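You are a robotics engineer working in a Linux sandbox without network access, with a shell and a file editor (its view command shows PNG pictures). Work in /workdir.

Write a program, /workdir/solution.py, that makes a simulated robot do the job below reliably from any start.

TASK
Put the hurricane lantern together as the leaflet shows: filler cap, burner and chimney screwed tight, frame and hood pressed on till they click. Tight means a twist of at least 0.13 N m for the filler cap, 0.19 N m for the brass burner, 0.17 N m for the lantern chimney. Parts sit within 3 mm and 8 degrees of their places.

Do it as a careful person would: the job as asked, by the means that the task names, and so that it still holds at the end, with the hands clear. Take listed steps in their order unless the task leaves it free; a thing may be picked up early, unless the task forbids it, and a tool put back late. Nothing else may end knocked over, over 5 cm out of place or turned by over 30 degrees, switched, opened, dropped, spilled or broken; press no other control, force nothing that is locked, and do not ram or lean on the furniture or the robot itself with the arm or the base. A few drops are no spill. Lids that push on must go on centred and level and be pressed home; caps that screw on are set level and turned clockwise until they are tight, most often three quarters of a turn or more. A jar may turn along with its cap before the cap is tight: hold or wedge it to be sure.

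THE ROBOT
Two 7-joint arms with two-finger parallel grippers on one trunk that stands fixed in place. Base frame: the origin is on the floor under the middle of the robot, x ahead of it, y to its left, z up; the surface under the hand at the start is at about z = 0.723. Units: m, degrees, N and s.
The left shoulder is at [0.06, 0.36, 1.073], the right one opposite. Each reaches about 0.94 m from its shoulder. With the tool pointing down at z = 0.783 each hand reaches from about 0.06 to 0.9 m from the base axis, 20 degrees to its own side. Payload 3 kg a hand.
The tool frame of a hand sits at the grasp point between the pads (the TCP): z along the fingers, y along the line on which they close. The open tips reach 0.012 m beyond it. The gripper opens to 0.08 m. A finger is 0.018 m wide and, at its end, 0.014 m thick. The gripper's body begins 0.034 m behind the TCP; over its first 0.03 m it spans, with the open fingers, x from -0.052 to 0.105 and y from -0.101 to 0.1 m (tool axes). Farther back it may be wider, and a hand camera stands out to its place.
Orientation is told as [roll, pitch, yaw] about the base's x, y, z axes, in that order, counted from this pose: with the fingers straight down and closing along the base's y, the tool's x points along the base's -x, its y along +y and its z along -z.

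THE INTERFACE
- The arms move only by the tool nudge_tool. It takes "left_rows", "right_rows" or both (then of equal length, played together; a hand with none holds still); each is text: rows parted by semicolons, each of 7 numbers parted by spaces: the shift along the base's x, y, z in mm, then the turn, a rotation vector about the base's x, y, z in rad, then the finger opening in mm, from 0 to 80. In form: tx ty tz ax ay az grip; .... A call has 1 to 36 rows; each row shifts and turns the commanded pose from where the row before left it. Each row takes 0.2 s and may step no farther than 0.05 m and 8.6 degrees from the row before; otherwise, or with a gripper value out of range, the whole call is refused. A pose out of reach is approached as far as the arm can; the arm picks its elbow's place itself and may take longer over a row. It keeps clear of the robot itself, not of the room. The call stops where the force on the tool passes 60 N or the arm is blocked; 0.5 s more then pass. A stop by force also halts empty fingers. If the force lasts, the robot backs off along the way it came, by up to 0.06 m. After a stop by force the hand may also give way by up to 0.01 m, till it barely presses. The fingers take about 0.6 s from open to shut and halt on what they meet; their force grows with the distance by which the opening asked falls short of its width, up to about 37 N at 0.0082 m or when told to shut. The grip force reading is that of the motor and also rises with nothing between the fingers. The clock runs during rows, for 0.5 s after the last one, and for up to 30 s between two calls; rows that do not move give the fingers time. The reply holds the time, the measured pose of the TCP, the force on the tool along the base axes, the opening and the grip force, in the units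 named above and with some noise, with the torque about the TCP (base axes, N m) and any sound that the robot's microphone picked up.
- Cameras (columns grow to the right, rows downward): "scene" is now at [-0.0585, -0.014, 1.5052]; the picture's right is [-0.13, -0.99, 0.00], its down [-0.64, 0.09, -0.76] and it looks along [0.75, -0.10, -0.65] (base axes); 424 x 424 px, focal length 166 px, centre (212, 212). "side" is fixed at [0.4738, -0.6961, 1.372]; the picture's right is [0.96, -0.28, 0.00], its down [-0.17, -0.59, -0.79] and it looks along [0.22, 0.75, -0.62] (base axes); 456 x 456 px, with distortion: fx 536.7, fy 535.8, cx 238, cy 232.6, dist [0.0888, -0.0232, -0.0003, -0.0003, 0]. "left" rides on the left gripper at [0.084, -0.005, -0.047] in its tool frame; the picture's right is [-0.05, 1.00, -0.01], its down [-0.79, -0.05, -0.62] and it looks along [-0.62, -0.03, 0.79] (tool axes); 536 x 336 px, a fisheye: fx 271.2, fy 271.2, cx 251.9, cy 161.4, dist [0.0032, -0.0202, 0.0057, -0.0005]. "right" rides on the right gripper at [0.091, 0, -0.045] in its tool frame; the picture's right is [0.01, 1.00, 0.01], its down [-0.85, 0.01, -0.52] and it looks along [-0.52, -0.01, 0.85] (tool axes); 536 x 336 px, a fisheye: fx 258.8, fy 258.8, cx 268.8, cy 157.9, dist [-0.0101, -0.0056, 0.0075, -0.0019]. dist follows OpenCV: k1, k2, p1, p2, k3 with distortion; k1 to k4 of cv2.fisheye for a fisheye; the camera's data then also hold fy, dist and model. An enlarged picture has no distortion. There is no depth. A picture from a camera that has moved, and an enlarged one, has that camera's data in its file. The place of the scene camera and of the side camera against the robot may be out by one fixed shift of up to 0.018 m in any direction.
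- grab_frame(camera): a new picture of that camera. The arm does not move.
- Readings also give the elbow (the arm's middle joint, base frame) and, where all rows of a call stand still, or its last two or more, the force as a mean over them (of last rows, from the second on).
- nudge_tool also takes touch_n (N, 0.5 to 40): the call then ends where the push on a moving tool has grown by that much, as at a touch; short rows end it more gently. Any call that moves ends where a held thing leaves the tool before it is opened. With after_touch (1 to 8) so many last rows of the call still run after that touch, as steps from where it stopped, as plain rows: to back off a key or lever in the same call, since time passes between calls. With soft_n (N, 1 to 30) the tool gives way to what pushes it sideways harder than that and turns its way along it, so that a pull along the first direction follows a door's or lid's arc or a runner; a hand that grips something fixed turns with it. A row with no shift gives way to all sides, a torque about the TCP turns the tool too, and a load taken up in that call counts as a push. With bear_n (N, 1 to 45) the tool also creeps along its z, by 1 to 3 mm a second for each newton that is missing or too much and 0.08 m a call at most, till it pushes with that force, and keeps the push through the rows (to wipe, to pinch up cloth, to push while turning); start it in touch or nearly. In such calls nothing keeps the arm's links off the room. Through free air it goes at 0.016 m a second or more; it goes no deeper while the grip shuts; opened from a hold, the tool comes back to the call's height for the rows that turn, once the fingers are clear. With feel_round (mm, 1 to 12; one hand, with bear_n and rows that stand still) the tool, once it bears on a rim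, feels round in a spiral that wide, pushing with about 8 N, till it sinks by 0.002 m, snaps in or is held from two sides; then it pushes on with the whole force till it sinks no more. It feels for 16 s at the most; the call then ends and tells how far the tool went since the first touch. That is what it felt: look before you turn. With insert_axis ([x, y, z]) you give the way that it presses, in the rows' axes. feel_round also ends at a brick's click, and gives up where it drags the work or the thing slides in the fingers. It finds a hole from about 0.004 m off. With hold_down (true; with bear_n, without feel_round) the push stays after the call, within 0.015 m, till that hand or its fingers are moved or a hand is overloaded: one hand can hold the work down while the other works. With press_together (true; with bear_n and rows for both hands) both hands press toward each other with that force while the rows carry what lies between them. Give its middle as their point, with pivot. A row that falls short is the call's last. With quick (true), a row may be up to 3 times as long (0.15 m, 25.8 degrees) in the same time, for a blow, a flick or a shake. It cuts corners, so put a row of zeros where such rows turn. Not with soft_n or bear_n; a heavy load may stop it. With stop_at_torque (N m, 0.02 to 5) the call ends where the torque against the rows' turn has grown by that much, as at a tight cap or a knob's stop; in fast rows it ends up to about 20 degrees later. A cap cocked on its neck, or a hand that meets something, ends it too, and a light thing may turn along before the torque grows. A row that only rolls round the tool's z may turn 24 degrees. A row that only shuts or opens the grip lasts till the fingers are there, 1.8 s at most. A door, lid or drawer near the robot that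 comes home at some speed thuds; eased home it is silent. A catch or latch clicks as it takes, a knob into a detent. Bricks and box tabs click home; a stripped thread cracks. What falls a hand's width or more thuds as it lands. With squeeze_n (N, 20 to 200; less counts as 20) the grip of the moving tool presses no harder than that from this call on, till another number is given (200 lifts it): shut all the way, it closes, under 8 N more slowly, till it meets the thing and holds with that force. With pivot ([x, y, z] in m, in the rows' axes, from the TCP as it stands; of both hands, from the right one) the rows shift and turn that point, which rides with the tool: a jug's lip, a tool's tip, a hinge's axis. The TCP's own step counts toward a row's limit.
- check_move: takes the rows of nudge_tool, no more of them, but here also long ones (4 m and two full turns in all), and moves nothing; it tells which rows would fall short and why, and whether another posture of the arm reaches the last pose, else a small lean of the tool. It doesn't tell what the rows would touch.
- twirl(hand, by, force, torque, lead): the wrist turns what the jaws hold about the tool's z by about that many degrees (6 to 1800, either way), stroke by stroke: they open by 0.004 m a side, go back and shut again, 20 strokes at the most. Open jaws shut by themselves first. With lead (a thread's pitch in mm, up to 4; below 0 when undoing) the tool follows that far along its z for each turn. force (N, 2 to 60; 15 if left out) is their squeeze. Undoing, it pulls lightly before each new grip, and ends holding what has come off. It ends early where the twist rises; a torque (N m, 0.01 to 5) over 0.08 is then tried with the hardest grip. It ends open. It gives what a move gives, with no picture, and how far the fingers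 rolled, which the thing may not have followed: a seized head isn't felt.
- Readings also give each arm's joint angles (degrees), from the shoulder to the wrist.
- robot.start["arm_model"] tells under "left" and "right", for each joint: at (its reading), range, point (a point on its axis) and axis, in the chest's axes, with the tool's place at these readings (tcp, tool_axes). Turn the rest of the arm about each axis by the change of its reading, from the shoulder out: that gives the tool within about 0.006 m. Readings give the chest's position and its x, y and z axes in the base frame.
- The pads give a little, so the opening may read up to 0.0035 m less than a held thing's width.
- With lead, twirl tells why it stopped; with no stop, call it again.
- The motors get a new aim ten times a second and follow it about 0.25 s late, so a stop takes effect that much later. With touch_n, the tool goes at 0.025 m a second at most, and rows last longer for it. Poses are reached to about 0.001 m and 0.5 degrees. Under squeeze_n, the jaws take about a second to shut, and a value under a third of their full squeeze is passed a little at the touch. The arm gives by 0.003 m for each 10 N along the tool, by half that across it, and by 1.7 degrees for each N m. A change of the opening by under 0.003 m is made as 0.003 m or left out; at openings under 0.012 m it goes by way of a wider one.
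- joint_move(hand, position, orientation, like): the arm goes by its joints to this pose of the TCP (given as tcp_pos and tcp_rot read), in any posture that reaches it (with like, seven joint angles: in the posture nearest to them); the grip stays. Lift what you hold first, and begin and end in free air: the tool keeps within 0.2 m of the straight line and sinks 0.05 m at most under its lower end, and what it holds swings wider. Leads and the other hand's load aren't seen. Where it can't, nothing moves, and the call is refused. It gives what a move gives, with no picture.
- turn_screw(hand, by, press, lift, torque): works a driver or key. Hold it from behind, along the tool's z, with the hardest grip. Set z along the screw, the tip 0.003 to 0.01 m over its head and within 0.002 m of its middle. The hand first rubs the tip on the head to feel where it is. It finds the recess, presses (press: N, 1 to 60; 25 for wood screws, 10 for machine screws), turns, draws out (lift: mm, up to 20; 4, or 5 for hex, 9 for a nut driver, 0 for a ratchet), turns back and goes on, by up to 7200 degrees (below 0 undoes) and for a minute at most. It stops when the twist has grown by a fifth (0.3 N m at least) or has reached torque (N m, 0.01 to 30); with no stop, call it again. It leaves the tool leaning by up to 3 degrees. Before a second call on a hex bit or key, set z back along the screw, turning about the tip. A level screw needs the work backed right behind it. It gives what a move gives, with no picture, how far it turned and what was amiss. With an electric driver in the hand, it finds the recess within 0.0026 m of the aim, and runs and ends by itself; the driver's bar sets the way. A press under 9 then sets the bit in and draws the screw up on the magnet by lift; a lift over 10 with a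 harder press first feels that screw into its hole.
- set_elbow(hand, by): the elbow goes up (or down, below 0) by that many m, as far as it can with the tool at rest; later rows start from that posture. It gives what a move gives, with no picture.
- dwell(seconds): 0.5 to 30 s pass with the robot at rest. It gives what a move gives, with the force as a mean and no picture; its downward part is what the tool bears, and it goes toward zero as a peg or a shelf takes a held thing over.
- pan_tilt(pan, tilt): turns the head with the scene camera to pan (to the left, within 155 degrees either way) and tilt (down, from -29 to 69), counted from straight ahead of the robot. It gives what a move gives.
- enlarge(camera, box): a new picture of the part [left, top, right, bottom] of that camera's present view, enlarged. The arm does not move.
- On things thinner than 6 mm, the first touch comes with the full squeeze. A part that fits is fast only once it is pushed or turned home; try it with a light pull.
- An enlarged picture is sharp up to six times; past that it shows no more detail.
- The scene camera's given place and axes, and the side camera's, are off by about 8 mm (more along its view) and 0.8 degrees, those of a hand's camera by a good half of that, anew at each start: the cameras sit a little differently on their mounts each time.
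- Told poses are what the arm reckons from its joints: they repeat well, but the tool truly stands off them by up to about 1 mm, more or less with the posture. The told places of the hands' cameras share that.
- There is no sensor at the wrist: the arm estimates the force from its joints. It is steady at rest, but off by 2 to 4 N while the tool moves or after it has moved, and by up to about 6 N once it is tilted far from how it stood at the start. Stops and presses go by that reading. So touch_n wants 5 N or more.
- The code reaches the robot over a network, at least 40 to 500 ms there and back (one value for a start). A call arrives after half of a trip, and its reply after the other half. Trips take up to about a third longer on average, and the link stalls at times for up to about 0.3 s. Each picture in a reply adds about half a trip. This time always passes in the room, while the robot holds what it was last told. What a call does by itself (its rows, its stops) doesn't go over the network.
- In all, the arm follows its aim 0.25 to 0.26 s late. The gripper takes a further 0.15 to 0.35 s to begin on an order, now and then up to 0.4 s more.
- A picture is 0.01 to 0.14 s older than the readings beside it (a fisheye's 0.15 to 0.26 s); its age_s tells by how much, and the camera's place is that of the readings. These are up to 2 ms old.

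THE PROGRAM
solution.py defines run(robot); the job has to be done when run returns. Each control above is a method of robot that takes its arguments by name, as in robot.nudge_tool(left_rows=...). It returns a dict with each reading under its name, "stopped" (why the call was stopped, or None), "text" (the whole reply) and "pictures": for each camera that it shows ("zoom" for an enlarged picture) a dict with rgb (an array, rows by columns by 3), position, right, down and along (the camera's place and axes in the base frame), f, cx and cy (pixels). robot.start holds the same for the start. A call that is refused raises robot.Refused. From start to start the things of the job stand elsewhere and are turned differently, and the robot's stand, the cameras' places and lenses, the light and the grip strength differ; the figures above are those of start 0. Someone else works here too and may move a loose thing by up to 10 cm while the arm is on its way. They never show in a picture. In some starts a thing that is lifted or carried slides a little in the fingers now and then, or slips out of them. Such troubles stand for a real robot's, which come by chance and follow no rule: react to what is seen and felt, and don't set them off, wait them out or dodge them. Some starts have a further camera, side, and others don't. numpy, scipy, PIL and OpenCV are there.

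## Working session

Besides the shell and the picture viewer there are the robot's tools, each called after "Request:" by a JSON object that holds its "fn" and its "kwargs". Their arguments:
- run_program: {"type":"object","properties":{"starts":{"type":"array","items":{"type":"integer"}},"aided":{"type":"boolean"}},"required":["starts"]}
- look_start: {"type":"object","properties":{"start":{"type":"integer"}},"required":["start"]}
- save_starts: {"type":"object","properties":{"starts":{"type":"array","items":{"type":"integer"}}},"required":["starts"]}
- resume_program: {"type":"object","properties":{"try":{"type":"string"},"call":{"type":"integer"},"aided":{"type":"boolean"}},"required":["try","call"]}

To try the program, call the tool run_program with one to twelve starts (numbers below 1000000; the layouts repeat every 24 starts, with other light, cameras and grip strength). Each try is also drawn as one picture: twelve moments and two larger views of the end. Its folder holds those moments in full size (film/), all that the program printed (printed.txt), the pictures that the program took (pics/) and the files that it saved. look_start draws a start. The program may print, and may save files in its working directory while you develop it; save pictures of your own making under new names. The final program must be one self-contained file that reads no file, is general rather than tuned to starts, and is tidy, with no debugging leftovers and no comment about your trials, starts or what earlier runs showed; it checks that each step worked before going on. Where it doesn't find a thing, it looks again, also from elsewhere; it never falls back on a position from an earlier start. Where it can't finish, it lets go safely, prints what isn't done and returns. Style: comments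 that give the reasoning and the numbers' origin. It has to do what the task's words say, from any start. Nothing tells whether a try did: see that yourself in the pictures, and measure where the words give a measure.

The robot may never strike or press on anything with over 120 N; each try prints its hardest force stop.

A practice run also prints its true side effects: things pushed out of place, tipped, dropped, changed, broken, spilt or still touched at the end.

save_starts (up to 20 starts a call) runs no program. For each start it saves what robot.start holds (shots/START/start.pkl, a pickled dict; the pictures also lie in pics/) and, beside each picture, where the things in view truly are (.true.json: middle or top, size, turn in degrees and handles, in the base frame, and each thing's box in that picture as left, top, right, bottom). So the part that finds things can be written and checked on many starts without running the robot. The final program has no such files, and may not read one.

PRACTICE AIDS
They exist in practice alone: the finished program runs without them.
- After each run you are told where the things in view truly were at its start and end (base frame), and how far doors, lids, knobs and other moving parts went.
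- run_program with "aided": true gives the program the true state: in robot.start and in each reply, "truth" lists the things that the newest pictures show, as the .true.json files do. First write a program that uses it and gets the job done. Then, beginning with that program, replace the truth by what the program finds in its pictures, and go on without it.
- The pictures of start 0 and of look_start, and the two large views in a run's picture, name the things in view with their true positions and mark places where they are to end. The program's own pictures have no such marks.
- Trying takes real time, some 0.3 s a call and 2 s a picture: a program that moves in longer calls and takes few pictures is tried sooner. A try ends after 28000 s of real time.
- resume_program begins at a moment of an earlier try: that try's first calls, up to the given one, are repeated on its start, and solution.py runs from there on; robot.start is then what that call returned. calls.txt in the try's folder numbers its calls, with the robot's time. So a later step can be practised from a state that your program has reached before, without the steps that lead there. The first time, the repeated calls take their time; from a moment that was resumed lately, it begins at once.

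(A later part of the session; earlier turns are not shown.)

Request:
{"fn": "run_program", "kwargs": {"starts": [49,51,56,58,59,61,66,68,69,70], "aided": true}}

```text
start 49: the program ran to its end; ended at 1341 s after 701 calls; force stops 0; side effects: none; picture: runs/031_start49/film.png
truly, at the start (base frame, m): lantern tank middle [0.758, 0.114, 0.755], turned 7.0 degrees; wick holder middle [0.906, 0.195, 0.751], turned 102.0 degrees; burner cone middle [0.661, -0.058, 0.756], turned -21.0 degrees; globe plate middle [0.811, 0.291, 0.747], turned -125.0 degrees; glass globe middle [0.79, -0.117, 0.767], turned -166.0 degrees; wire guard middle [0.823, -0.241, 0.755], turned 140.0 degrees; filler cap middle [0.571, 0.005, 0.733], turned -23.0 degrees; brass burner middle [0.73, 0.235, 0.747], turned -84.0 degrees; lantern frame middle [0.665, -0.228, 0.749], turned 119.0 degrees; lantern chimney middle [0.878, 0.15, 0.748], turned -127.0 degrees; lantern hood middle [0.559, -0.091, 0.74], turned 47.0 degrees; yellow baby t-shirt middle [0.763, -0.442, 0.762], its own corners (two of the hem, then the upper outer ends) [[0.728, -0.46, 0.736], [0.716, -0.396, 0.731], [0.724, -0.38, 0.73], [0.826, -0.495, 0.731]], the middle of its top edge [0.753, -0.406, 0.763], 21% lying open; pink washing basket middle [0.757, -0.437, 0.754], turned -93.0 degrees; grey felt board middle [0.753, 0.034, 0.747], turned -93.0 degrees; teal pile middle [0.796, 0.501, 0.776], turned -92.0 degrees; folded baby t-shirt middle [0.803, 0.499, 0.756], turned -92.0 degrees
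truly, at the end (base frame, m): lantern tank middle [0.738, 0.03, 0.755], turned -89.0 degrees; wick holder middle [0.737, 0.03, 0.784], turned 57.0 degrees; burner cone middle [0.738, 0.03, 0.787], turned 13.0 degrees; globe plate middle [0.738, 0.03, 0.792], turned -160.0 degrees; glass globe middle [0.738, 0.031, 0.825], turned -150.0 degrees; wire guard middle [0.738, 0.031, 0.813], turned 175.0 degrees; filler cap middle [0.698, 0.03, 0.771], turned -33.0 degrees; brass burner middle [0.738, 0.03, 0.779], turned -119.0 degrees; lantern frame middle [0.738, 0.03, 0.82], turned 90.0 degrees; lantern chimney middle [0.738, 0.03, 0.885], turned -73.0 degrees; lantern hood middle [0.738, 0.03, 0.907], turned 63.0 degrees; yellow baby t-shirt middle [0.763, -0.442, 0.762], its own corners (two of the hem, then the upper outer ends) [[0.728, -0.46, 0.736], [0.716, -0.396, 0.731], [0.724, -0.38, 0.73], [0.826, -0.495, 0.731]], the middle of its top edge [0.753, -0.406, 0.763], 21% lying open; pink washing basket middle [0.757, -0.437, 0.754], turned -93.0 degrees; teal pile middle [0.796, 0.501, 0.776], turned -92.0 degrees; folded baby t-shirt middle [0.803, 0.499, 0.756], turned -92.0 degrees
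cone: it is not where it was seen
The lantern is together.
calls 701 2235s

start 51: the program ran to its end; ended at 1044 s after 547 calls; force stops 0; side effects: none; picture: runs/031_start51/film.png
truly, at the start (base frame, m): lantern tank middle [0.778, 0.093, 0.758], turned -98.0 degrees; wick holder middle [0.678, 0.332, 0.761], turned -114.0 degrees; burner cone middle [0.642, 0.004, 0.759], turned 168.0 degrees; globe plate middle [0.794, 0.365, 0.751], turned 35.0 degrees; glass globe middle [0.752, -0.059, 0.771], turned 23.0 degrees; wire guard middle [0.92, -0.184, 0.756], turned 163.0 degrees; filler cap middle [0.558, 0.277, 0.736], turned -31.0 degrees; brass burner middle [0.56, 0.14, 0.744], turned 103.0 degrees; lantern frame middle [0.734, -0.185, 0.754], turned -75.0 degrees; lantern chimney middle [0.744, 0.191, 0.751], turned -111.0 degrees; lantern hood middle [0.645, 0.272, 0.749], turned -166.0 degrees; teal pile middle [0.74, 0.571, 0.779], turned -86.0 degrees; yellow baby t-shirt middle [0.815, -0.37, 0.765], its own corners (two of the hem, then the upper outer ends) [[0.782, -0.392, 0.739], [0.763, -0.329, 0.734], [0.769, -0.313, 0.733], [0.884, -0.415, 0.733]], the middle of its top edge [0.801, -0.335, 0.766], 21% lying open; folded baby t-shirt middle [0.747, 0.57, 0.759], turned -85.0 degrees; pink washing basket middle [0.809, -0.365, 0.757], turned -86.0 degrees; folded baby t-shirt middle [0.742, 0.571, 0.739], turned -87.0 degrees
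truly, at the end (base frame, m): lantern tank middle [0.718, 0.071, 0.758], turned -101.0 degrees; wick holder middle [0.718, 0.071, 0.787], turned -81.0 degrees; burner cone middle [0.719, 0.07, 0.791], turned 132.0 degrees; globe plate middle [0.879, -0.037, 0.739], turned -136.0 degrees; glass globe middle [0.753, -0.064, 0.771], turned 26.0 degrees; wire guard middle [0.92, -0.184, 0.756], turned 163.0 degrees; filler cap middle [0.679, 0.078, 0.774], turned 35.0 degrees; brass burner middle [0.718, 0.071, 0.782], turned -135.0 degrees; lantern frame middle [0.734, -0.186, 0.754], turned -75.0 degrees; lantern chimney middle [0.744, 0.19, 0.751], turned -111.0 degrees; lantern hood middle [0.645, 0.271, 0.749], turned -166.0 degrees; teal pile middle [0.74, 0.571, 0.779], turned -86.0 degrees; folded baby t-shirt middle [0.747, 0.57, 0.759], turned -85.0 degrees; folded baby t-shirt middle [0.742, 0.571, 0.739], turned -87.0 degrees; yellow baby t-shirt middle [0.815, -0.37, 0.765], its own corners (two of the hem, then the upper outer ends) [[0.782, -0.392, 0.739], [0.763, -0.329, 0.734], [0.769, -0.313, 0.733], [0.884, -0.415, 0.733]], the middle of its top edge [0.801, -0.335, 0.766], 21% lying open
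cap: it has been moved
cone: it is not where it was seen
plate: stopped in row 16 (left hand): the held thing left the tool; the commanded pose is now the measured one
plate: no hand can get at it
plate: no hand can get at it
Not put on: plate, globe, guard, frame, chimney, hood
calls 547 1442s

start 56: the program ran to its end; ended at 1307 s after 634 calls; force stops 0; side effects: none; picture: runs/031_start56/film.png
truly, at the start (base frame, m): lantern tank middle [0.785, 0.065, 0.745], turned -98.0 degrees; wick holder middle [0.722, 0.436, 0.748], turned 42.0 degrees; burner cone middle [0.753, -0.04, 0.746], turned 141.0 degrees; globe plate middle [0.829, 0.359, 0.737], turned -120.0 degrees; glass globe middle [0.705, -0.198, 0.758], turned -87.0 degrees; wire guard middle [0.859, -0.189, 0.745], turned 152.0 degrees; filler cap middle [0.718, 0.278, 0.728], turned -151.0 degrees; brass burner middle [0.574, 0.077, 0.73], turned 46.0 degrees; lantern frame middle [0.615, -0.119, 0.737], turned 92.0 degrees; lantern chimney middle [0.847, 0.19, 0.737], turned 136.0 degrees; lantern hood middle [0.668, 0.222, 0.736], turned -68.0 degrees; yellow baby t-shirt middle [0.737, -0.389, 0.75], its own corners (two of the hem, then the upper outer ends) [[0.701, -0.405, 0.725], [0.692, -0.34, 0.72], [0.701, -0.325, 0.719], [0.797, -0.444, 0.719]], the middle of its top edge [0.729, -0.352, 0.752], 21% lying open; pink washing basket middle [0.732, -0.383, 0.746], turned -96.0 degrees; grey felt board middle [0.753, 0.087, 0.737], turned -96.0 degrees
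truly, at the end (base frame, m): lantern tank middle [0.681, 0.071, 0.745], turned -81.0 degrees; wick holder middle [0.681, 0.071, 0.776], turned -54.0 degrees; burner cone middle [0.681, 0.071, 0.78], turned 134.0 degrees; globe plate middle [0.68, 0.071, 0.785], turned -141.0 degrees; glass globe middle [0.68, 0.07, 0.821], turned -61.0 degrees; wire guard middle [0.681, 0.071, 0.808], turned 168.0 degrees; filler cap middle [0.638, 0.064, 0.762], turned -114.0 degrees; brass burner middle [0.681, 0.071, 0.77], turned 152.0 degrees; lantern frame middle [0.681, 0.071, 0.815], turned 99.0 degrees; lantern chimney middle [0.681, 0.071, 0.884], turned 84.0 degrees; lantern hood middle [0.681, 0.071, 0.908], turned 3.0 degrees; yellow baby t-shirt middle [0.737, -0.389, 0.75], its own corners (two of the hem, then the upper outer ends) [[0.701, -0.405, 0.725], [0.692, -0.34, 0.72], [0.701, -0.325, 0.719], [0.797, -0.444, 0.719]], the middle of its top edge [0.729, -0.352, 0.752], 21% lying open; pink washing basket middle [0.732, -0.383, 0.746], turned -96.0 degrees
hood: it is not where it was seen
The lantern is together.
calls 634 1953s

start 58: the program ran to its end; ended at 1395 s after 689 calls; force stops 0; side effects: none; picture: runs/031_start58/film.png
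truly, at the start (base frame, m): lantern tank middle [0.8, -0.063, 0.757], turned 83.0 degrees; wick holder middle [0.911, 0.175, 0.753], turned -96.0 degrees; burner cone middle [0.746, 0.217, 0.758], turned 18.0 degrees; globe plate middle [0.813, 0.177, 0.749], turned -113.0 degrees; glass globe middle [0.816, -0.189, 0.769], turned -177.0 degrees; wire guard middle [0.793, -0.327, 0.757], turned 61.0 degrees; filler cap middle [0.694, -0.087, 0.741], turned -143.0 degrees; brass burner middle [0.58, -0.069, 0.742], turned 99.0 degrees; lantern frame middle [0.665, -0.348, 0.753], turned -58.0 degrees; lantern chimney middle [0.686, -0.159, 0.75], turned 21.0 degrees; lantern hood middle [0.59, 0.05, 0.741], turned -163.0 degrees; grey felt board middle [0.757, -0.08, 0.749], turned -92.0 degrees; teal pile middle [0.797, 0.387, 0.778], turned -92.0 degrees; folded baby t-shirt middle [0.804, 0.385, 0.757], turned -92.0 degrees; folded baby t-shirt middle [0.8, 0.387, 0.737], turned -93.0 degrees; yellow baby t-shirt middle [0.769, -0.557, 0.764], its own corners (two of the hem, then the upper outer ends) [[0.734, -0.575, 0.738], [0.721, -0.511, 0.733], [0.729, -0.495, 0.732], [0.832, -0.609, 0.732]], the middle of its top edge [0.759, -0.52, 0.765], 21% lying open
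truly, at the end (base frame, m): lantern tank middle [0.689, 0.038, 0.757], turned -86.0 degrees; wick holder middle [0.689, 0.038, 0.786], turned -121.0 degrees; burner cone middle [0.69, 0.038, 0.789], turned 34.0 degrees; globe plate middle [0.689, 0.038, 0.794], turned -143.0 degrees; glass globe middle [0.689, 0.038, 0.828], turned -158.0 degrees; wire guard middle [0.689, 0.038, 0.815], turned 100.0 degrees; filler cap middle [0.649, 0.035, 0.773], turned 172.0 degrees; brass burner middle [0.689, 0.038, 0.78], turned 94.0 degrees; lantern frame middle [0.689, 0.038, 0.822], turned 94.0 degrees; lantern chimney middle [0.689, 0.038, 0.887], turned 130.0 degrees; lantern hood middle [0.689, 0.038, 0.91], turned -174.0 degrees; teal pile middle [0.797, 0.387, 0.778], turned -92.0 degrees; yellow baby t-shirt middle [0.769, -0.557, 0.764], its own corners (two of the hem, then the upper outer ends) [[0.734, -0.575, 0.738], [0.721, -0.511, 0.733], [0.729, -0.495, 0.732], [0.832, -0.609, 0.732]], the middle of its top edge [0.759, -0.52, 0.765], 21% lying open; pink washing basket middle [0.763, -0.551, 0.756], turned -92.0 degrees; folded baby t-shirt middle [0.804, 0.385, 0.757], turned -92.0 degrees; folded baby t-shirt middle [0.8, 0.387, 0.737], turned -93.0 degrees
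The lantern is together.
calls 689 2290s

start 59: the program ran to its end; ended at 1271 s after 626 calls; force stops 0; side effects: none; picture: runs/031_start59/film.png
truly, at the start (base frame, m): lantern tank middle [0.812, 0.168, 0.745], turned -115.0 degrees; wick holder middle [0.563, 0.438, 0.742], turned 54.0 degrees; burner cone middle [0.707, 0.353, 0.746], turned -19.0 degrees; globe plate middle [0.761, 0.449, 0.738], turned -10.0 degrees; glass globe middle [0.644, 0.083, 0.758], turned -93.0 degrees; wire guard middle [0.84, -0.066, 0.746], turned 158.0 degrees; filler cap middle [0.561, 0.377, 0.723], turned 139.0 degrees; brass burner middle [0.551, 0.099, 0.731], turned -169.0 degrees; lantern frame middle [0.686, -0.104, 0.741], turned 71.0 degrees; lantern chimney middle [0.667, 0.018, 0.738], turned 80.0 degrees; lantern hood middle [0.625, 0.261, 0.736], turned -148.0 degrees
truly, at the end (base frame, m): lantern tank middle [0.72, 0.166, 0.745], turned -80.0 degrees; wick holder middle [0.72, 0.166, 0.774], turned 19.0 degrees; burner cone middle [0.719, 0.166, 0.778], turned -54.0 degrees; globe plate middle [0.719, 0.166, 0.782], turned -50.0 degrees; glass globe middle [0.719, 0.167, 0.816], turned -85.0 degrees; wire guard middle [0.719, 0.166, 0.804], turned 153.0 degrees; filler cap middle [0.681, 0.16, 0.761], turned 114.0 degrees; brass burner middle [0.72, 0.166, 0.769], turned -40.0 degrees; lantern frame middle [0.72, 0.166, 0.811], turned 100.0 degrees; lantern chimney middle [0.72, 0.166, 0.876], turned -13.0 degrees; lantern hood middle [0.72, 0.166, 0.898], turned -154.0 degrees; teal pile middle [0.726, 0.656, 0.766], turned -87.0 degrees; yellow baby t-shirt middle [0.782, -0.286, 0.752], its own corners (two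 of the hem, then the upper outer ends) [[0.75, -0.308, 0.727], [0.731, -0.245, 0.721], [0.738, -0.228, 0.721], [0.85, -0.332, 0.721]], the middle of its top edge [0.769, -0.251, 0.753], 21% lying open
The lantern is together.
calls 626 2022s

start 61: the program ran to its end; ended at 1284 s after 638 calls; force stops 0; side effects: none; picture: runs/031_start61/film.png
truly, at the start (base frame, m): lantern tank middle [0.836, 0.153, 0.749], turned 177.0 degrees; wick holder middle [0.766, 0.45, 0.738], turned 162.0 degrees; burner cone middle [0.595, 0.369, 0.75], turned 157.0 degrees; globe plate middle [0.784, 0.36, 0.742], turned -96.0 degrees; glass globe middle [0.888, -0.061, 0.763], turned -84.0 degrees; wire guard middle [0.84, -0.207, 0.75], turned -45.0 degrees; filler cap middle [0.62, 0.214, 0.733], turned -63.0 degrees; brass burner middle [0.682, 0.246, 0.741], turned -48.0 degrees; lantern frame middle [0.722, -0.159, 0.747], turned 90.0 degrees; lantern chimney middle [0.662, -0.018, 0.742], turned 5.0 degrees; lantern hood middle [0.664, 0.109, 0.74], turned -140.0 degrees; teal pile middle [0.737, 0.548, 0.768], turned -84.0 degrees; grey felt board middle [0.764, 0.08, 0.742], turned -84.0 degrees; folded baby t-shirt middle [0.744, 0.547, 0.748], turned -83.0 degrees; folded baby t-shirt middle [0.739, 0.548, 0.728], turned -85.0 degrees; yellow baby t-shirt middle [0.845, -0.39, 0.755], its own corners (two of the hem, then the upper outer ends) [[0.813, -0.413, 0.729], [0.791, -0.351, 0.724], [0.797, -0.335, 0.723], [0.915, -0.432, 0.724]], the middle of its top edge [0.829, -0.355, 0.756], 21% lying open
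truly, at the end (base frame, m): lantern tank middle [0.758, 0.164, 0.749], turned -80.0 degrees; wick holder middle [0.758, 0.164, 0.78], turned 125.0 degrees; burner cone middle [0.759, 0.163, 0.784], turned 122.0 degrees; globe plate middle [0.758, 0.164, 0.789], turned -117.0 degrees; glass globe middle [0.758, 0.164, 0.825], turned -59.0 degrees; wire guard middle [0.758, 0.163, 0.812], turned -23.0 degrees; filler cap middle [0.717, 0.157, 0.766], turned -97.0 degrees; brass burner middle [0.758, 0.164, 0.775], turned -34.0 degrees; lantern frame middle [0.758, 0.164, 0.819], turned 100.0 degrees; lantern chimney middle [0.758, 0.164, 0.888], turned -154.0 degrees; lantern hood middle [0.758, 0.164, 0.912], turned 141.0 degrees; teal pile middle [0.737, 0.549, 0.768], turned -83.0 degrees; folded baby t-shirt middle [0.744, 0.547, 0.748], turned -83.0 degrees; folded baby t-shirt middle [0.74, 0.549, 0.728], turned -84.0 degrees
chimney: it has been moved
The lantern is together.
calls 638 2640s

start 66: the program ran to its end; ended at 1426 s after 758 calls; force stops 0; side effects: none; picture: runs/031_start66/film.png
truly, at the start (base frame, m): lantern tank middle [0.774, 0.026, 0.749], turned -91.0 degrees; wick holder middle [0.878, 0.215, 0.745], turned -105.0 degrees; burner cone middle [0.678, -0.036, 0.75], turned 91.0 degrees; globe plate middle [0.771, 0.318, 0.742], turned -6.0 degrees; glass globe middle [0.836, -0.095, 0.762], turned -119.0 degrees; wire guard middle [0.787, -0.246, 0.75], turned 31.0 degrees; filler cap middle [0.624, 0.248, 0.733], turned 123.0 degrees; brass burner middle [0.697, 0.183, 0.741], turned -128.0 degrees; lantern frame middle [0.663, -0.201, 0.743], turned 105.0 degrees; lantern chimney middle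 [0.808, 0.232, 0.742], turned 24.0 degrees; lantern hood middle [0.562, -0.102, 0.734], turned 106.0 degrees; yellow baby t-shirt middle [0.815, -0.421, 0.756], its own corners (two of the hem, then the upper outer ends) [[0.783, -0.443, 0.73], [0.763, -0.381, 0.725], [0.769, -0.364, 0.724], [0.884, -0.465, 0.724]], the middle of its top edge [0.801, -0.386, 0.757], 21% lying open; pink washing basket middle [0.809, -0.416, 0.748], turned -85.0 degrees; grey felt board middle [0.745, 0.051, 0.742], turned -85.0 degrees
truly, at the end (base frame, m): lantern tank middle [0.697, 0.068, 0.749], turned -87.0 degrees; wick holder middle [0.696, 0.069, 0.779], turned -130.0 degrees; burner cone middle [0.697, 0.069, 0.782], turned 113.0 degrees; globe plate middle [0.697, 0.069, 0.787], turned -30.0 degrees; glass globe middle [0.697, 0.068, 0.821], turned -99.0 degrees; wire guard middle [0.697, 0.068, 0.809], turned 50.0 degrees; filler cap middle [0.656, 0.066, 0.765], turned 32.0 degrees; brass burner middle [0.697, 0.068, 0.773], turned 23.0 degrees; lantern frame middle [0.697, 0.068, 0.816], turned 93.0 degrees; lantern chimney middle [0.697, 0.068, 0.882], turned -156.0 degrees; lantern hood middle [0.697, 0.068, 0.905], turned 124.0 degrees; teal pile middle [0.729, 0.519, 0.77], turned -85.0 degrees; folded baby t-shirt middle [0.736, 0.518, 0.749], turned -85.0 degrees; folded baby t-shirt middle [0.731, 0.52, 0.729], turned -86.0 degrees; yellow baby t-shirt middle [0.815, -0.421, 0.756], its own corners (two of the hem, then the upper outer ends) [[0.783, -0.443, 0.73], [0.763, -0.381, 0.725], [0.769, -0.364, 0.724], [0.884, -0.465, 0.724]], the middle of its top edge [0.801, -0.386, 0.757], 21% lying open
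frame: stopped in row 6 (right hand): the held thing left the tool; the commanded pose is now the measured one
frame: it does not click
The lantern is together.
calls 758 2257s

start 68: the program ran to its end; ended at 494 s after 268 calls; force stops 0; side effects: none; picture: runs/031_start68/film.png
truly, at the start (base frame, m): lantern tank middle [0.784, 0.091, 0.75], turned -172.0 degrees; wick holder middle [0.843, 0.235, 0.753], turned -144.0 degrees; burner cone middle [0.7, 0.179, 0.751], turned -173.0 degrees; globe plate middle [0.766, 0.33, 0.743], turned 48.0 degrees; glass globe middle [0.73, -0.104, 0.763], turned -10.0 degrees; wire guard middle [0.861, -0.177, 0.751], turned 148.0 degrees; filler cap middle [0.682, 0.287, 0.734], turned -130.0 degrees; brass burner middle [0.592, 0.222, 0.742], turned 95.0 degrees; lantern frame middle [0.672, -0.208, 0.745], turned -180.0 degrees; lantern chimney middle [0.648, 0.0, 0.743], turned -35.0 degrees; lantern hood middle [0.55, 0.032, 0.735], turned 105.0 degrees; yellow baby t-shirt middle [0.821, -0.41, 0.756], its own corners (two of the hem, then the upper outer ends) [[0.789, -0.433, 0.731], [0.768, -0.371, 0.726], [0.774, -0.355, 0.725], [0.891, -0.453, 0.725]], the middle of its top edge [0.806, -0.376, 0.758], 21% lying open; pink washing basket middle [0.815, -0.406, 0.749], turned -84.0 degrees; grey felt board middle [0.744, 0.06, 0.743], turned -84.0 degrees; teal pile middle [0.721, 0.528, 0.77], turned -84.0 degrees
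truly, at the end (base frame, m): lantern tank middle [0.738, 0.069, 0.75], turned -87.0 degrees; wick holder middle [0.843, 0.235, 0.753], turned -144.0 degrees; burner cone middle [0.7, 0.179, 0.751], turned -173.0 degrees; globe plate middle [0.766, 0.33, 0.743], turned 48.0 degrees; glass globe middle [0.73, -0.104, 0.763], turned -10.0 degrees; wire guard middle [0.861, -0.178, 0.751], turned 148.0 degrees; filler cap middle [0.697, 0.067, 0.767], turned -88.0 degrees; brass burner middle [0.545, 0.22, 0.735], turned 97.0 degrees; lantern frame middle [0.672, -0.208, 0.745], turned -180.0 degrees; lantern chimney middle [0.603, -0.009, 0.741], turned -23.0 degrees; lantern hood middle [0.55, 0.032, 0.735], turned 105.0 degrees; teal pile middle [0.721, 0.528, 0.77], turned -84.0 degrees; folded baby t-shirt middle [0.728, 0.527, 0.75], turned -84.0 degrees; folded baby t-shirt middle [0.723, 0.528, 0.73], turned -85.0 degrees
burner: stopped in row 4 (left hand): the held thing left the tool; the commanded pose is now the measured one
burner: no hand can get at it
burner: no hand can get at it
Not put on: burner, wick, cone, plate, globe, guard, frame, chimney, hood
calls 268 732s

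start 69: the program ran to its end; ended at 1536 s after 831 calls; force stops 0; side effects: none; picture: runs/031_start69/film.png
truly, at the start (base frame, m): lantern tank middle [0.773, 0.053, 0.748], turned -82.0 degrees; wick holder middle [0.87, 0.123, 0.751], turned 166.0 degrees; burner cone middle [0.789, 0.162, 0.749], turned 67.0 degrees; globe plate middle [0.798, 0.294, 0.741], turned 48.0 degrees; glass globe middle [0.841, -0.099, 0.761], turned 41.0 degrees; wire guard middle [0.828, -0.247, 0.749], turned 29.0 degrees; filler cap middle [0.56, -0.166, 0.726], turned 61.0 degrees; brass burner middle [0.655, 0.022, 0.74], turned 75.0 degrees; lantern frame middle [0.697, -0.262, 0.742], turned 141.0 degrees; lantern chimney middle [0.669, -0.04, 0.741], turned 98.0 degrees; lantern hood middle [0.569, 0.134, 0.733], turned -116.0 degrees; grey felt board middle [0.759, 0.031, 0.741], turned -88.0 degrees; teal pile middle [0.762, 0.497, 0.769], turned -89.0 degrees; yellow baby t-shirt middle [0.785, -0.447, 0.755], its own corners (two of the hem, then the upper outer ends) [[0.751, -0.467, 0.729], [0.735, -0.404, 0.724], [0.742, -0.388, 0.724], [0.851, -0.496, 0.724]], the middle of its top edge [0.773, -0.411, 0.756], 21% lying open; folded baby t-shirt middle [0.769, 0.495, 0.749], turned -88.0 degrees; pink washing basket middle [0.779, -0.442, 0.747], turned -89.0 degrees
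truly, at the end (base frame, m): lantern tank middle [0.707, 0.109, 0.748], turned -66.0 degrees; wick holder middle [0.708, 0.109, 0.777], turned 143.0 degrees; burner cone middle [0.708, 0.109, 0.781], turned 48.0 degrees; globe plate middle [0.708, 0.109, 0.785], turned 40.0 degrees; glass globe middle [0.707, 0.109, 0.819], turned 62.0 degrees; wire guard middle [0.708, 0.109, 0.807], turned 78.0 degrees; filler cap middle [0.671, 0.093, 0.764], turned -107.0 degrees; brass burner middle [0.707, 0.109, 0.772], turned 25.0 degrees; lantern frame middle [0.707, 0.109, 0.814], turned 114.0 degrees; lantern chimney middle [0.707, 0.109, 0.879], turned -97.0 degrees; lantern hood middle [0.707, 0.109, 0.902], turned -108.0 degrees; teal pile middle [0.762, 0.497, 0.769], turned -89.0 degrees; folded baby t-shirt middle [0.769, 0.495, 0.749], turned -88.0 degrees; yellow baby t-shirt middle [0.785, -0.447, 0.755], its own corners (two of the hem, then the upper outer ends) [[0.751, -0.467, 0.729], [0.735, -0.404, 0.724], [0.742, -0.388, 0.724], [0.851, -0.496, 0.724]], the middle of its top edge [0.773, -0.411, 0.756], 21% lying open; folded baby t-shirt middle [0.764, 0.497, 0.729], turned -90.0 degrees; pink washing basket middle [0.779, -0.442, 0.747], turned -89.0 degrees
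cap: it has been moved
chimney: the lantern is not where it was seen
The lantern is together.
calls 831 2522s

start 70: the program ran to its end; ended at 1419 s after 740 calls; force stops 0; side effects: none; picture: runs/031_start70/film.png
truly, at the start (base frame, m): lantern tank middle [0.808, 0.155, 0.759], turned 84.0 degrees; wick holder middle [0.768, 0.294, 0.762], turned 149.0 degrees; burner cone middle [0.585, 0.438, 0.757], turned -20.0 degrees; globe plate middle [0.785, 0.411, 0.752], turned -141.0 degrees; glass globe middle [0.778, 0.006, 0.772], turned -137.0 degrees; wire guard middle [0.814, -0.148, 0.759], turned 145.0 degrees; filler cap middle [0.621, 0.244, 0.743], turned -73.0 degrees; brass burner middle [0.704, 0.314, 0.751], turned -116.0 degrees; lantern frame middle [0.679, -0.102, 0.755], turned -64.0 degrees; lantern chimney middle [0.664, 0.055, 0.752], turned 88.0 degrees; lantern hood middle [0.528, 0.224, 0.744], turned 130.0 degrees
truly, at the end (base frame, m): lantern tank middle [0.688, 0.157, 0.759], turned -85.0 degrees; wick holder middle [0.687, 0.157, 0.788], turned 108.0 degrees; burner cone middle [0.688, 0.156, 0.791], turned -89.0 degrees; globe plate middle [0.688, 0.157, 0.796], turned 171.0 degrees; glass globe middle [0.687, 0.157, 0.83], turned -133.0 degrees; wire guard middle [0.687, 0.157, 0.818], turned -149.0 degrees; filler cap middle [0.648, 0.154, 0.775], turned 103.0 degrees; brass burner middle [0.688, 0.157, 0.783], turned 98.0 degrees; lantern frame middle [0.688, 0.157, 0.824], turned 95.0 degrees; lantern chimney middle [0.688, 0.157, 0.889], turned -75.0 degrees; lantern hood middle [0.688, 0.157, 0.911], turned 120.0 degrees; teal pile middle [0.754, 0.62, 0.78], turned -88.0 degrees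; yellow baby t-shirt middle [0.795, -0.323, 0.766], its own corners (two of the hem, then the upper outer ends) [[0.762, -0.344, 0.741], [0.744, -0.281, 0.736], [0.751, -0.265, 0.735], [0.862, -0.371, 0.735]], the middle of its top edge [0.782, -0.287, 0.768], 21% lying open; pink washing basket middle [0.789, -0.318, 0.76], turned -88.0 degrees; folded baby t-shirt middle [0.761, 0.618, 0.76], turned -87.0 degrees
cone: it has been moved
cone: stopped in row 9 (left hand): the held thing left the tool; the commanded pose is now the measured one
plate: stopped in row 17 (left hand): the held thing left the tool; the commanded pose is now the measured one
The lantern is together.
calls 740 1995s
```

```bash
cd /workdir && ls && wc -l src/*.py && cat build.sh && cat src/a_geometry.py src/b_shapes.py src/c_parts.py
```

```text
__pycache__
build.sh
dev
pics
runs
shots
solution.py
src
start0
view
   99 src/a_geometry.py
  178 src/b_shapes.py
  115 src/c_parts.py
  285 src/d_vision.py
  242 src/e_arms.py
  296 src/f_bench.py
  212 src/g_handling.py
  181 src/h_job.py
 1608 total
#!/bin/bash
cd /workdir; (for f in src/[a-y]_*.py "$@"; do cat $f; echo; echo; done) > solution.py; python3 -m py_compile solution.py
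import copy
import itertools
import re

import cv2
import numpy as np
from scipy.spatial import cKDTree
from scipy.spatial.transform import Rotation

# --------------------------------------------------------------------------------------
# Geometry. Lengths are in mm and angles in degrees, except where the robot is called.
# --------------------------------------------------------------------------------------

X, Y, Z = np.eye(3)
DOWN = np.diag([-1.0, 1.0, -1.0])  # the tool's axes at roll = pitch = yaw = 0


def unit(v):
    return v / (np.linalg.norm(v, axis=-1, keepdims=True) + 1e-12)


def rot(vector):
    return Rotation.from_rotvec(vector).as_matrix()


def rotvec(matrix):
    return Rotation.from_matrix(matrix).as_rotvec()


def about(axis, angle):
    return rot(np.asarray(axis, float) * np.radians(angle))


def angle_between(a, b):
    return float(np.degrees(np.arctan2(np.linalg.norm(np.cross(a, b)), np.dot(a, b))))


def swing(a, b):
    """The smallest rotation that takes direction a to direction b."""
    axis = np.cross(a, b)
    if np.linalg.norm(axis) < 1e-9:
        axis = np.cross(a, X if abs(unit(a)[0]) < 0.9 else Y)
    return about(unit(axis), angle_between(a, b))


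def heading(v):
    return float(np.degrees(np.arctan2(v[1], v[0])))


def wrap(angle):
    return (angle + 180.0) % 360.0 - 180.0


def tool_axes(yaw, lean=0.0):
    """Fingers down, then leaned about their closing line away from the hand's camera."""
    return about(Z, yaw) @ about(Y, -lean) @ DOWN


class Pose:
    """A rigid placement: origin p, axes in the columns of R."""

    def __init__(self, p=(0, 0, 0), R=np.eye(3)):
        self.p = np.array(p, float)
        self.R = np.array(R, float)

    def __matmul__(self, other):
        return Pose(self.p + self.R @ other.p, self.R @ other.R)

    def __call__(self, points):
        return np.asarray(points) @ self.R.T + self.p

    def local(self, points):
        return (np.asarray(points) - self.p) @ self.R

    def inverse(self):
        return Pose(-self.p @ self.R, self.R.T)

    def moved(self, shift):
        return Pose(self.p + shift, self.R)

    def turned(self, R, centre):
        return Pose(centre + R @ (self.p - centre), R @ self.R)

    def toward(self, other, share):
        return Pose(self.p + share * (other.p - self.p),
                    rot(share * rotvec(other.R @ self.R.T)) @ self.R)

    def gap(self, other):
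        """Distance and angle to another pose."""
        return (float(np.linalg.norm(other.p - self.p)),
                float(np.degrees(np.linalg.norm(rotvec(other.R @ self.R.T)))))

    @property
    def axis(self):
        return self.R[:, 2]

    @property
    def tilt(self):
        return angle_between(self.axis, Z)
# --------------------------------------------------------------------------------------
# Shapes. Every part is a set of turned bodies, so its outline and its creases can be
# worked out for any point of view.
# --------------------------------------------------------------------------------------

class Lathe:
    """A body of revolution. The profile (radius, height, is a visible crease) runs
    anticlockwise round the material."""

    def __init__(self, colour, profile, pose=Pose()):
        self.colour, self.pose = colour, pose
        self.profile = np.array(profile, float)
        self.r, self.z = self.profile[:, 0], self.profile[:, 1]
        self.crease = self.profile[:, 2] > 0
        self.dr, self.dz = np.diff(self.r), np.diff(self.z)
        self.length = np.hypot(self.dr, self.dz)
        self.nr, self.nz = self.dz / self.length, -self.dr / self.length
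        self.offset = self.nr * self.r[:-1] + self.nz * self.z[:-1]

    def placed(self, pose):
        return Lathe(self.colour, self.profile, pose @ self.pose)

    def scaled(self, scale):
        return Lathe(self.colour, self.profile * [scale, scale, 1], Pose(scale * self.pose.p, self.pose.R))

    def edges(self, eye, spacing):
        """Points and tangents of the outline and of the creases that face the eye."""
        e = self.pose.local(eye)
        rho, phi = np.hypot(e[0], e[1]) + 1e-9, np.arctan2(e[1], e[0])
        bias = self.nz * e[2] - self.offset
        last = len(self.length) - 1

        counts = np.rint(2 * np.pi * self.r / spacing).astype(int)
        ring = np.repeat(np.arange(len(counts)), counts)
        turn = 2 * np.pi * (np.arange(len(ring)) - (np.cumsum(counts) - counts)[ring]) / counts[ring]
        before, after = np.maximum(ring - 1, 0), np.minimum(ring, last)
        seen_before = (self.nr[before] * rho * np.cos(turn) + bias[before] > 0) & (ring > 0)
        seen_after = (self.nr[after] * rho * np.cos(turn) + bias[after] > 0) & (ring <= last)
        convex = self.dr[before] * self.dz[after] - self.dz[before] * self.dr[after] > 0
        keep = np.where(self.crease[ring], seen_before | seen_after, convex & (seen_before != seen_after))
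        ring, turn = ring[keep], turn[keep] + phi
        points = [np.c_[self.r[ring] * np.cos(turn), self.r[ring] * np.sin(turn), self.z[ring]]]
        tangents = [np.c_[-np.sin(turn), np.cos(turn), 0 * turn]]

        grazed = np.abs(bias) < np.abs(self.nr) * rho
        counts = np.rint(self.length / spacing).astype(int) * grazed
        side = np.repeat(np.arange(len(counts)), counts)
        along = (np.arange(len(side)) - (np.cumsum(counts) - counts)[side] + 0.5) / counts[side]
        r, z = self.r[side] + along * self.dr[side], self.z[side] + along * self.dz[side]
        for sign in (-1, 1):
            turn = phi + sign * np.arccos(-bias[side] / (self.nr[side] * rho))
            points.append(np.c_[r * np.cos(turn), r * np.sin(turn), z])
            tangents.append(unit(np.c_[self.dr[side] * np.cos(turn), self.dr[side] * np.sin(turn), self.dz[side]]))
        return self.pose(np.vstack(points)), np.vstack(tangents) @ self.pose.R.T

    def hides(self, points, eye):
        """Which points have this body between them and the eye (rays against cones)."""
        p = self.pose.local(points)
        d = unit(self.pose.local(eye) - p)
        px, py, pz, dx, dy, dz = (v[:, None] for v in (*p.T, *d.T))
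        k, w = self.nr ** 2, self.offset - self.nz * pz
        a = k * (dx * dx + dy * dy) - (self.nz * dz) ** 2 + 1e-12
        b = k * (px * dx + py * dy) + w * self.nz * dz
        root = np.sqrt(np.maximum(b * b - a * (k * (px * px + py * py) - w * w), 0))
        hidden = np.zeros(len(p), bool)
        for t in ((-b - root) / a, (-b + root) / a):
            r, z = np.hypot(px + t * dx, py + t * dy) - self.r[:-1], pz + t * dz - self.z[:-1]
            along = (r * self.dr + z * self.dz) / self.length ** 2
            on_face = (np.abs(r * self.nr + z * self.nz) < 0.01) & (along >= 0) & (along <= 1)
            hidden |= (on_face & (t > 0.5)).any(1)
        return hidden

    def surface(self, spacing):
        """Evenly spread points of the surface."""
        points = []
        for j, length in enumerate(self.length):
            for along in np.linspace(0, 1, 2 + int(length / spacing))[min(j, 1):]:
                r, z = self.r[j] + along * self.dr[j], self.z[j] + along * self.dz[j]
                turn = np.linspace(0, 2 * np.pi, max(4, int(2 * np.pi * r / spacing)), endpoint=False)
                points.append(np.c_[r * np.cos(turn), r * np.sin(turn), np.full(len(turn), z)])
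        return self.pose(np.vstack(points))


def ring(colour, inner, outer, low, high, pose=Pose()):
    return Lathe(colour, [(inner, low, 1), (outer, low, 1), (outer, high, 1), (inner, high, 1), (inner, low, 0)], pose)


def tube(colour, radius, path):
    """A bent tube as a chain of cylinders."""
    path = np.array(path, float)
    return [Lathe(colour, [(radius, 0, 0), (radius, np.linalg.norm(b - a), 0)], Pose(a, swing(Z, b - a)))
            for a, b in zip(path, path[1:])]


class Lines:
    """Bare straight edges, for things that are not turned."""
    colour = "clear"

    def __init__(self, lines):
        self.lines = np.array(lines, float)

    def edges(self, eye=None, spacing=None):
        first, run = self.lines[:, :1], np.diff(self.lines, axis=1)
        points = first + np.linspace(0.08, 0.92, 12)[:, None] * run
        return points.reshape(-1, 3), unit(run[:, 0]).repeat(12, 0)

    def surface(self, spacing):
        return self.edges()[0]


class Shape:
    """A rigid thing's form. Its origin is the middle of its foot, with z up along its axis.
    Riders sit on it with play: they take up room and hide its edges, but tell nothing of its pose."""

    def __init__(self, bodies, is_round=True, riders=()):
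        self.bodies, self.is_round, self.riders = bodies, is_round, riders
        surfaces = [body.surface(3.0) for body in bodies]
        self.cloud = np.vstack(surfaces)
        self.height = self.cloud[:, 2].max()
        self.middle = self.height / 2 * Z
        self.radius = np.hypot(self.cloud[:, 0], self.cloud[:, 1]).max()
        self.extent = np.linalg.norm(self.cloud - self.middle, axis=1).max()
        # Its most telling colour, and a dozen points that have it.
        colours = [body.colour for body in bodies]
        self.colour = next((colour for colour in ("blue", "brass") if colour in colours), "plain")
        swatch = np.vstack([points for points, colour in zip(surfaces, colours) if self.colour in (colour, "plain")])
        self.swatch = swatch[np.random.default_rng(0).choice(len(swatch), 12)]

    def scaled(self, scale):
        return Shape([body.scaled(scale) for body in self.bodies], self.is_round)

    def joined(self, other, pose, firmly=True):
        added = [body.placed(pose) for body in other.bodies]
        return Shape(self.bodies + added, self.is_round, [*self.riders, *(() if firmly else added)])

    def core(self):
        """The bodies on its axis, which look the same however it is turned."""
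        return Shape([body for body in self.bodies if np.hypot(*body.pose.p[:2]) < 5])

    def rest(self, R):
        """From the point of the ground under its middle to its origin, when it rests turned so."""
        return np.r_[-(R @ self.middle)[:2], -(self.cloud @ R[2]).min()]

    def unhidden(self, points, eye):
        seen = np.ones(len(points), bool)
        for body in self.bodies:
            if body.colour != "clear":
                seen[seen] = ~body.hides(points[seen], eye)
        return seen

    def edges(self, eye, spacing):
        edges = [body.edges(eye, spacing) for body in self.bodies if body not in self.riders]
        points, tangents = map(np.vstack, zip(*edges))
        seen = self.unhidden(points, eye)
        return points[seen], tangents[seen]


class Thing:
    """A shape at a pose; the pose is None while it is not known."""

    def __init__(self, shape, pose=None):
        self.shape, self.pose = shape, pose

    @property
    def middle(self):
        return self.pose(self.shape.middle)

    @property
    def cloud(self):
        return self.pose(self.shape.cloud)

    @property
    def propped(self):
        """Neither standing nor lying, it must have its top end against something."""
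        return 30 < self.pose.tilt < 68

    def hides(self, points, eye):
        return ~self.shape.unhidden(self.pose.local(points), self.pose.local(eye))
# --------------------------------------------------------------------------------------
# The lantern's parts, measured in close-ups of a lantern whose tank is 118 mm across.
# All parts of one lantern share one scale, which is measured on the tank.
# --------------------------------------------------------------------------------------

SOCKET_X = 48.9  # the frame's two sockets lie on the tank's x axis,
FILLER_Y = -41.2  # the filler neck on its y axis
BOARD_THICKNESS = 6.5
TIP = 12.0  # the fingertips reach so far beyond the TCP


def frame_leg(side):
    path = [(SOCKET_X, 14.5), (SOCKET_X, 23.1), (55.5, 38.2), (55.5, 84.1), (45.0, 103.0), (30.0, 103.4)]
    pin = Lathe("blue", [(0, 0, 0), (3.5, 0, 1), (4.3, 1.2, 0), (4.3, 14.5, 0)], Pose(side * SOCKET_X * X))
    return [pin] + tube("blue", 4.7, [(side * x, 0, z) for x, z in path])


SHAPES = {
    "tank": Shape([
        Lathe("blue", [(0, 0, 0), (59.6, 0, 1), (59.6, 2, 0), (57.4, 6, 0), (57.4, 28.9, 0), (58.9, 29.7, 1),
                       (57.0, 31.9, 1), (0, 31.9, 0)]),
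        Lathe("brass", [(9.7, 31.9, 1), (9.7, 43.9, 1), (6.7, 43.9, 1), (6.7, 31.9, 0)]),
        Lathe("brass", [(6.3, 31.9, 1), (6.3, 39.5, 0), (5.5, 40.7, 0), (4.6, 40.7, 1), (0, 40.7, 0)],
              Pose(FILLER_Y * Y)),
        *(Lathe("blue", [(7.7, 31.9, 1), (7.7, 45.8, 1), (4.9, 45.6, 1), (4.9, 31.9, 0)], Pose(side * SOCKET_X * X))
          for side in (1, -1))], is_round=False),
    "cap": Shape([Lathe("brass", [(0, 0, 0), (10.9, 0, 1), (10.9, 11.4, 0), (9.8, 14.1, 1), (0, 14.1, 0)])]),
    "burner": Shape([Lathe("brass", [(0, 0, 0), (16.5, 0, 1), (16.4, 17.8, 1), (7.4, 18.3, 1), (7.4, 30.0, 1),
                                     (4.3, 29.7, 1), (4.3, 15, 0)])]),
    "wick": Shape([
        Lathe("steel", [(0, 0, 0), (3.0, 0, 0), (3.7, 2, 0), (3.7, 35.2, 0)]),
        Lathe("brass", [(3.7, 35.2, 0), (6.4, 35.2, 1), (6.4, 45.9, 1), (3.4, 45.9, 1)]),
        Lathe("dark", [(3.4, 45.9, 0), (3.4, 50.0, 0), (2.3, 51.6, 0), (0, 51.6, 0)])]),
    "cone": Shape([Lathe("steel", [(0, 0, 0), (23.9, 0, 1), (23.9, 24.6, 1), (19.7, 24.6, 1), (19.7, 31.8, 0),
                                   (17.7, 40.8, 0), (11.0, 48.6, 1), (8.5, 48.6, 1)]),
                   Lathe("dark", [(8.5, 48.6, 0), (0, 48.6, 0)])]),
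    "plate": Shape([Lathe("blue", [(20.3, 0, 1), (41.4, 0, 1), (41.4, 8.6, 1), (39.6, 8.6, 1), (39.6, 2.4, 1),
                                   (25.0, 2.4, 1), (25.0, 8.6, 1), (23.1, 8.6, 1), (23.1, 2.4, 1), (20.3, 2.4, 1),
                                   (20.3, 0, 0)])]),
    "globe": Shape([Lathe("clear", [(28.7, 0, 1), (28.7, 6.5, 0), (32.3, 15.0, 0), (33.9, 21.7, 0), (34.7, 28.0, 0),
                                    (33.0, 40.8, 0), (24.7, 64.0, 0), (24.7, 72.4, 1), (22.2, 72.4, 1)])]),
    "guard": Shape([ring("steel", 36.6, 38.7, 0, 2.2), ring("steel", 36.6, 38.7, 45.3, 47.5)]),
    "frame": Shape([
        Lathe("blue", [(26.0, 95.6, 1), (29.3, 95.6, 1), (29.3, 108.8, 1), (18.1, 108.8, 0)]),
        Lathe("brass", [(18.1, 108.8, 1), (18.1, 116.3, 1), (15.0, 116.3, 1), (15.0, 103.8, 0)]),
        *frame_leg(1), *frame_leg(-1)], is_round=False),
    "chimney": Shape([Lathe("blue", [(0, 0, 0), (23.3, 0, 1), (23.3, 21.9, 0), (22.2, 24.6, 1), (6.6, 24.7, 1)]),
                      Lathe("steel", [(6.6, 24.7, 0), (6.6, 30.6, 0), (5.6, 32.2, 1), (0, 32.2, 0)])]),
    "hood": Shape([Lathe("blue", [(0, 0, 0), (27.7, 0, 1), (27.7, 3.8, 1), (10.1, 14.3, 0), (4.7, 14.3, 1)]),
                   Lathe("brass", [(4.7, 14.3, 0), (4.7, 21.0, 0), (9.5, 21.0, 1), (9.5, 26.7, 0), (7.4, 28.7, 0),
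                                   (0, 28.7, 0)])]),
}


class Part(Thing):
    """A part and how it is handled.
    heights: of its foot over the tank's foot as it meets its mate, as far as the hand can lower
             it, and at home
    grip:    how far down the pads may come over its foot, how wide it is there, and how far that
             is from its axis (the plate and the guard are wider than the jaws open);
             low_grip is for when its top end cannot be got at
    twist:   what the task calls tight (N m); turn_grip is the grip for that
    """

    def __init__(self, name, scale, heights, grip, twist=0.0, turn_grip=None, low_grip=0.0, clicks=False):
        super().__init__(SHAPES[name].scaled(scale))
        self.name, self.twist, self.clicks = name, twist, clicks
        self.entry, self.lowered, home = scale * np.array(heights)
        self.seat = Pose([0, scale * FILLER_Y * (name == "cap"), home])
        self.grip, self.width, self.off_axis = scale * np.array(grip)
        self.turn_grip, self.turn_width = scale * np.array(turn_grip or grip[:2])
        self.low_grip = scale * low_grip
        self.opening = self.width + (10 if name == "plate" else 15)  # the plate's hole leaves no more room
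        self.squeeze = 20 if name == "globe" else 200  # the gentlest grip for glass
        # The share of its edges that shows in a good picture: less of glass and of thin wire.
        self.clarity = {"globe": 0.35, "guard": 0.5, "plate": 0.55}.get(name, 0.65)
        # The ways to grasp it. The plate's rims are too low for fingers that lean.
        self.azimuths = np.array([90, 270]) if name == "frame" else np.arange(0, 360, 15)
        self.leans = (0,) if name == "plate" else (0, 10, 20, 30, 40, 50, 60, 72, 85, -15, -30, -45, -60, -72)
        self.handled = False  # it has been in the hand
        self.mistaken = []  # where something else was taken for it

    def grasp(self, azimuth, lean):
        """The tool's pose in the part's own axes. The more the fingers lean, the nearer the pads'
        low corner comes to the line of contact, so that the pads still cover it."""
        R = tool_axes(azimuth, lean)
        ahead = about(Z, azimuth) @ X * (1 if lean >= 0 else -1)
        corner = self.grip * Z + ahead * np.interp(abs(lean), [0, 20, 45, 90], [-9, -3, 0, 4.5])
        return Pose(corner - R @ [9 if lean >= 0 else -9, -self.off_axis, TIP], R)


def make_parts(scale):
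    """In the leaflet's order."""
    return [
        Part("tank", scale, (0, 0, 0), (33.9, 19.4, 0)),
        Part("cap", scale, (40.7, 35.5, 32.0), (6.0, 21.8, 0), twist=0.13),
        Part("burner", scale, (43.9, 38.2, 32.4), (19.8, 14.8, 0), twist=0.19, turn_grip=(8.0, 33.0)),
        Part("wick", scale, (62.4, 27.2, 27.2), (37.2, 12.8, 0), low_grip=22.0),
        Part("cone", scale, (79.0, 32.0, 32.0), (16.0, 47.8, 0)),
        Part("plate", scale, (80.6, 76.5, 56.6), (6.3, 18.3, 32.2)),
        Part("globe", scale, (65.2, 59.3, 59.3), (65.0, 49.4, 0)),
        Part("guard", scale, (131.7, 93.0, 59.3), (41.0, 3.3, 37.7)),
        Part("frame", scale, (45.8, 33.3, 32.0), (110.0, 36.2, 0), clicks=True),
        Part("chimney", scale, (148.3, 145.5, 141.0), (12.0, 46.6, 0), twist=0.17),
        Part("hood", scale, (173.2, 167.2, 165.8), (18.0, 19.0, 0), clicks=True),
    ]


def make_board(scale):
    """The felt board's wooden rim, and the stands that are fixed on it."""
    corners = np.array([(1, 1, 0), (1, -1, 0), (-1, -1, 0), (-1, 1, 0), (1, 1, 0)])
    lines = [corners[k:k + 2] * half for k in range(4) for half in ((138, 333, 0), (132, 327, 0))]
    stands = [ring("wood", 1, radius, 0, height, Pose([x, y, 0]))
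              for x, y, radius, height in ((-80, 257, 7, 37), (-78, -160, 9, 16), (-78, -258, 9, 16), (49, 267, 27, 14))]
    return Shape([Lines(scale * np.array(lines))], is_round=False), Shape(stands).scaled(scale)
```

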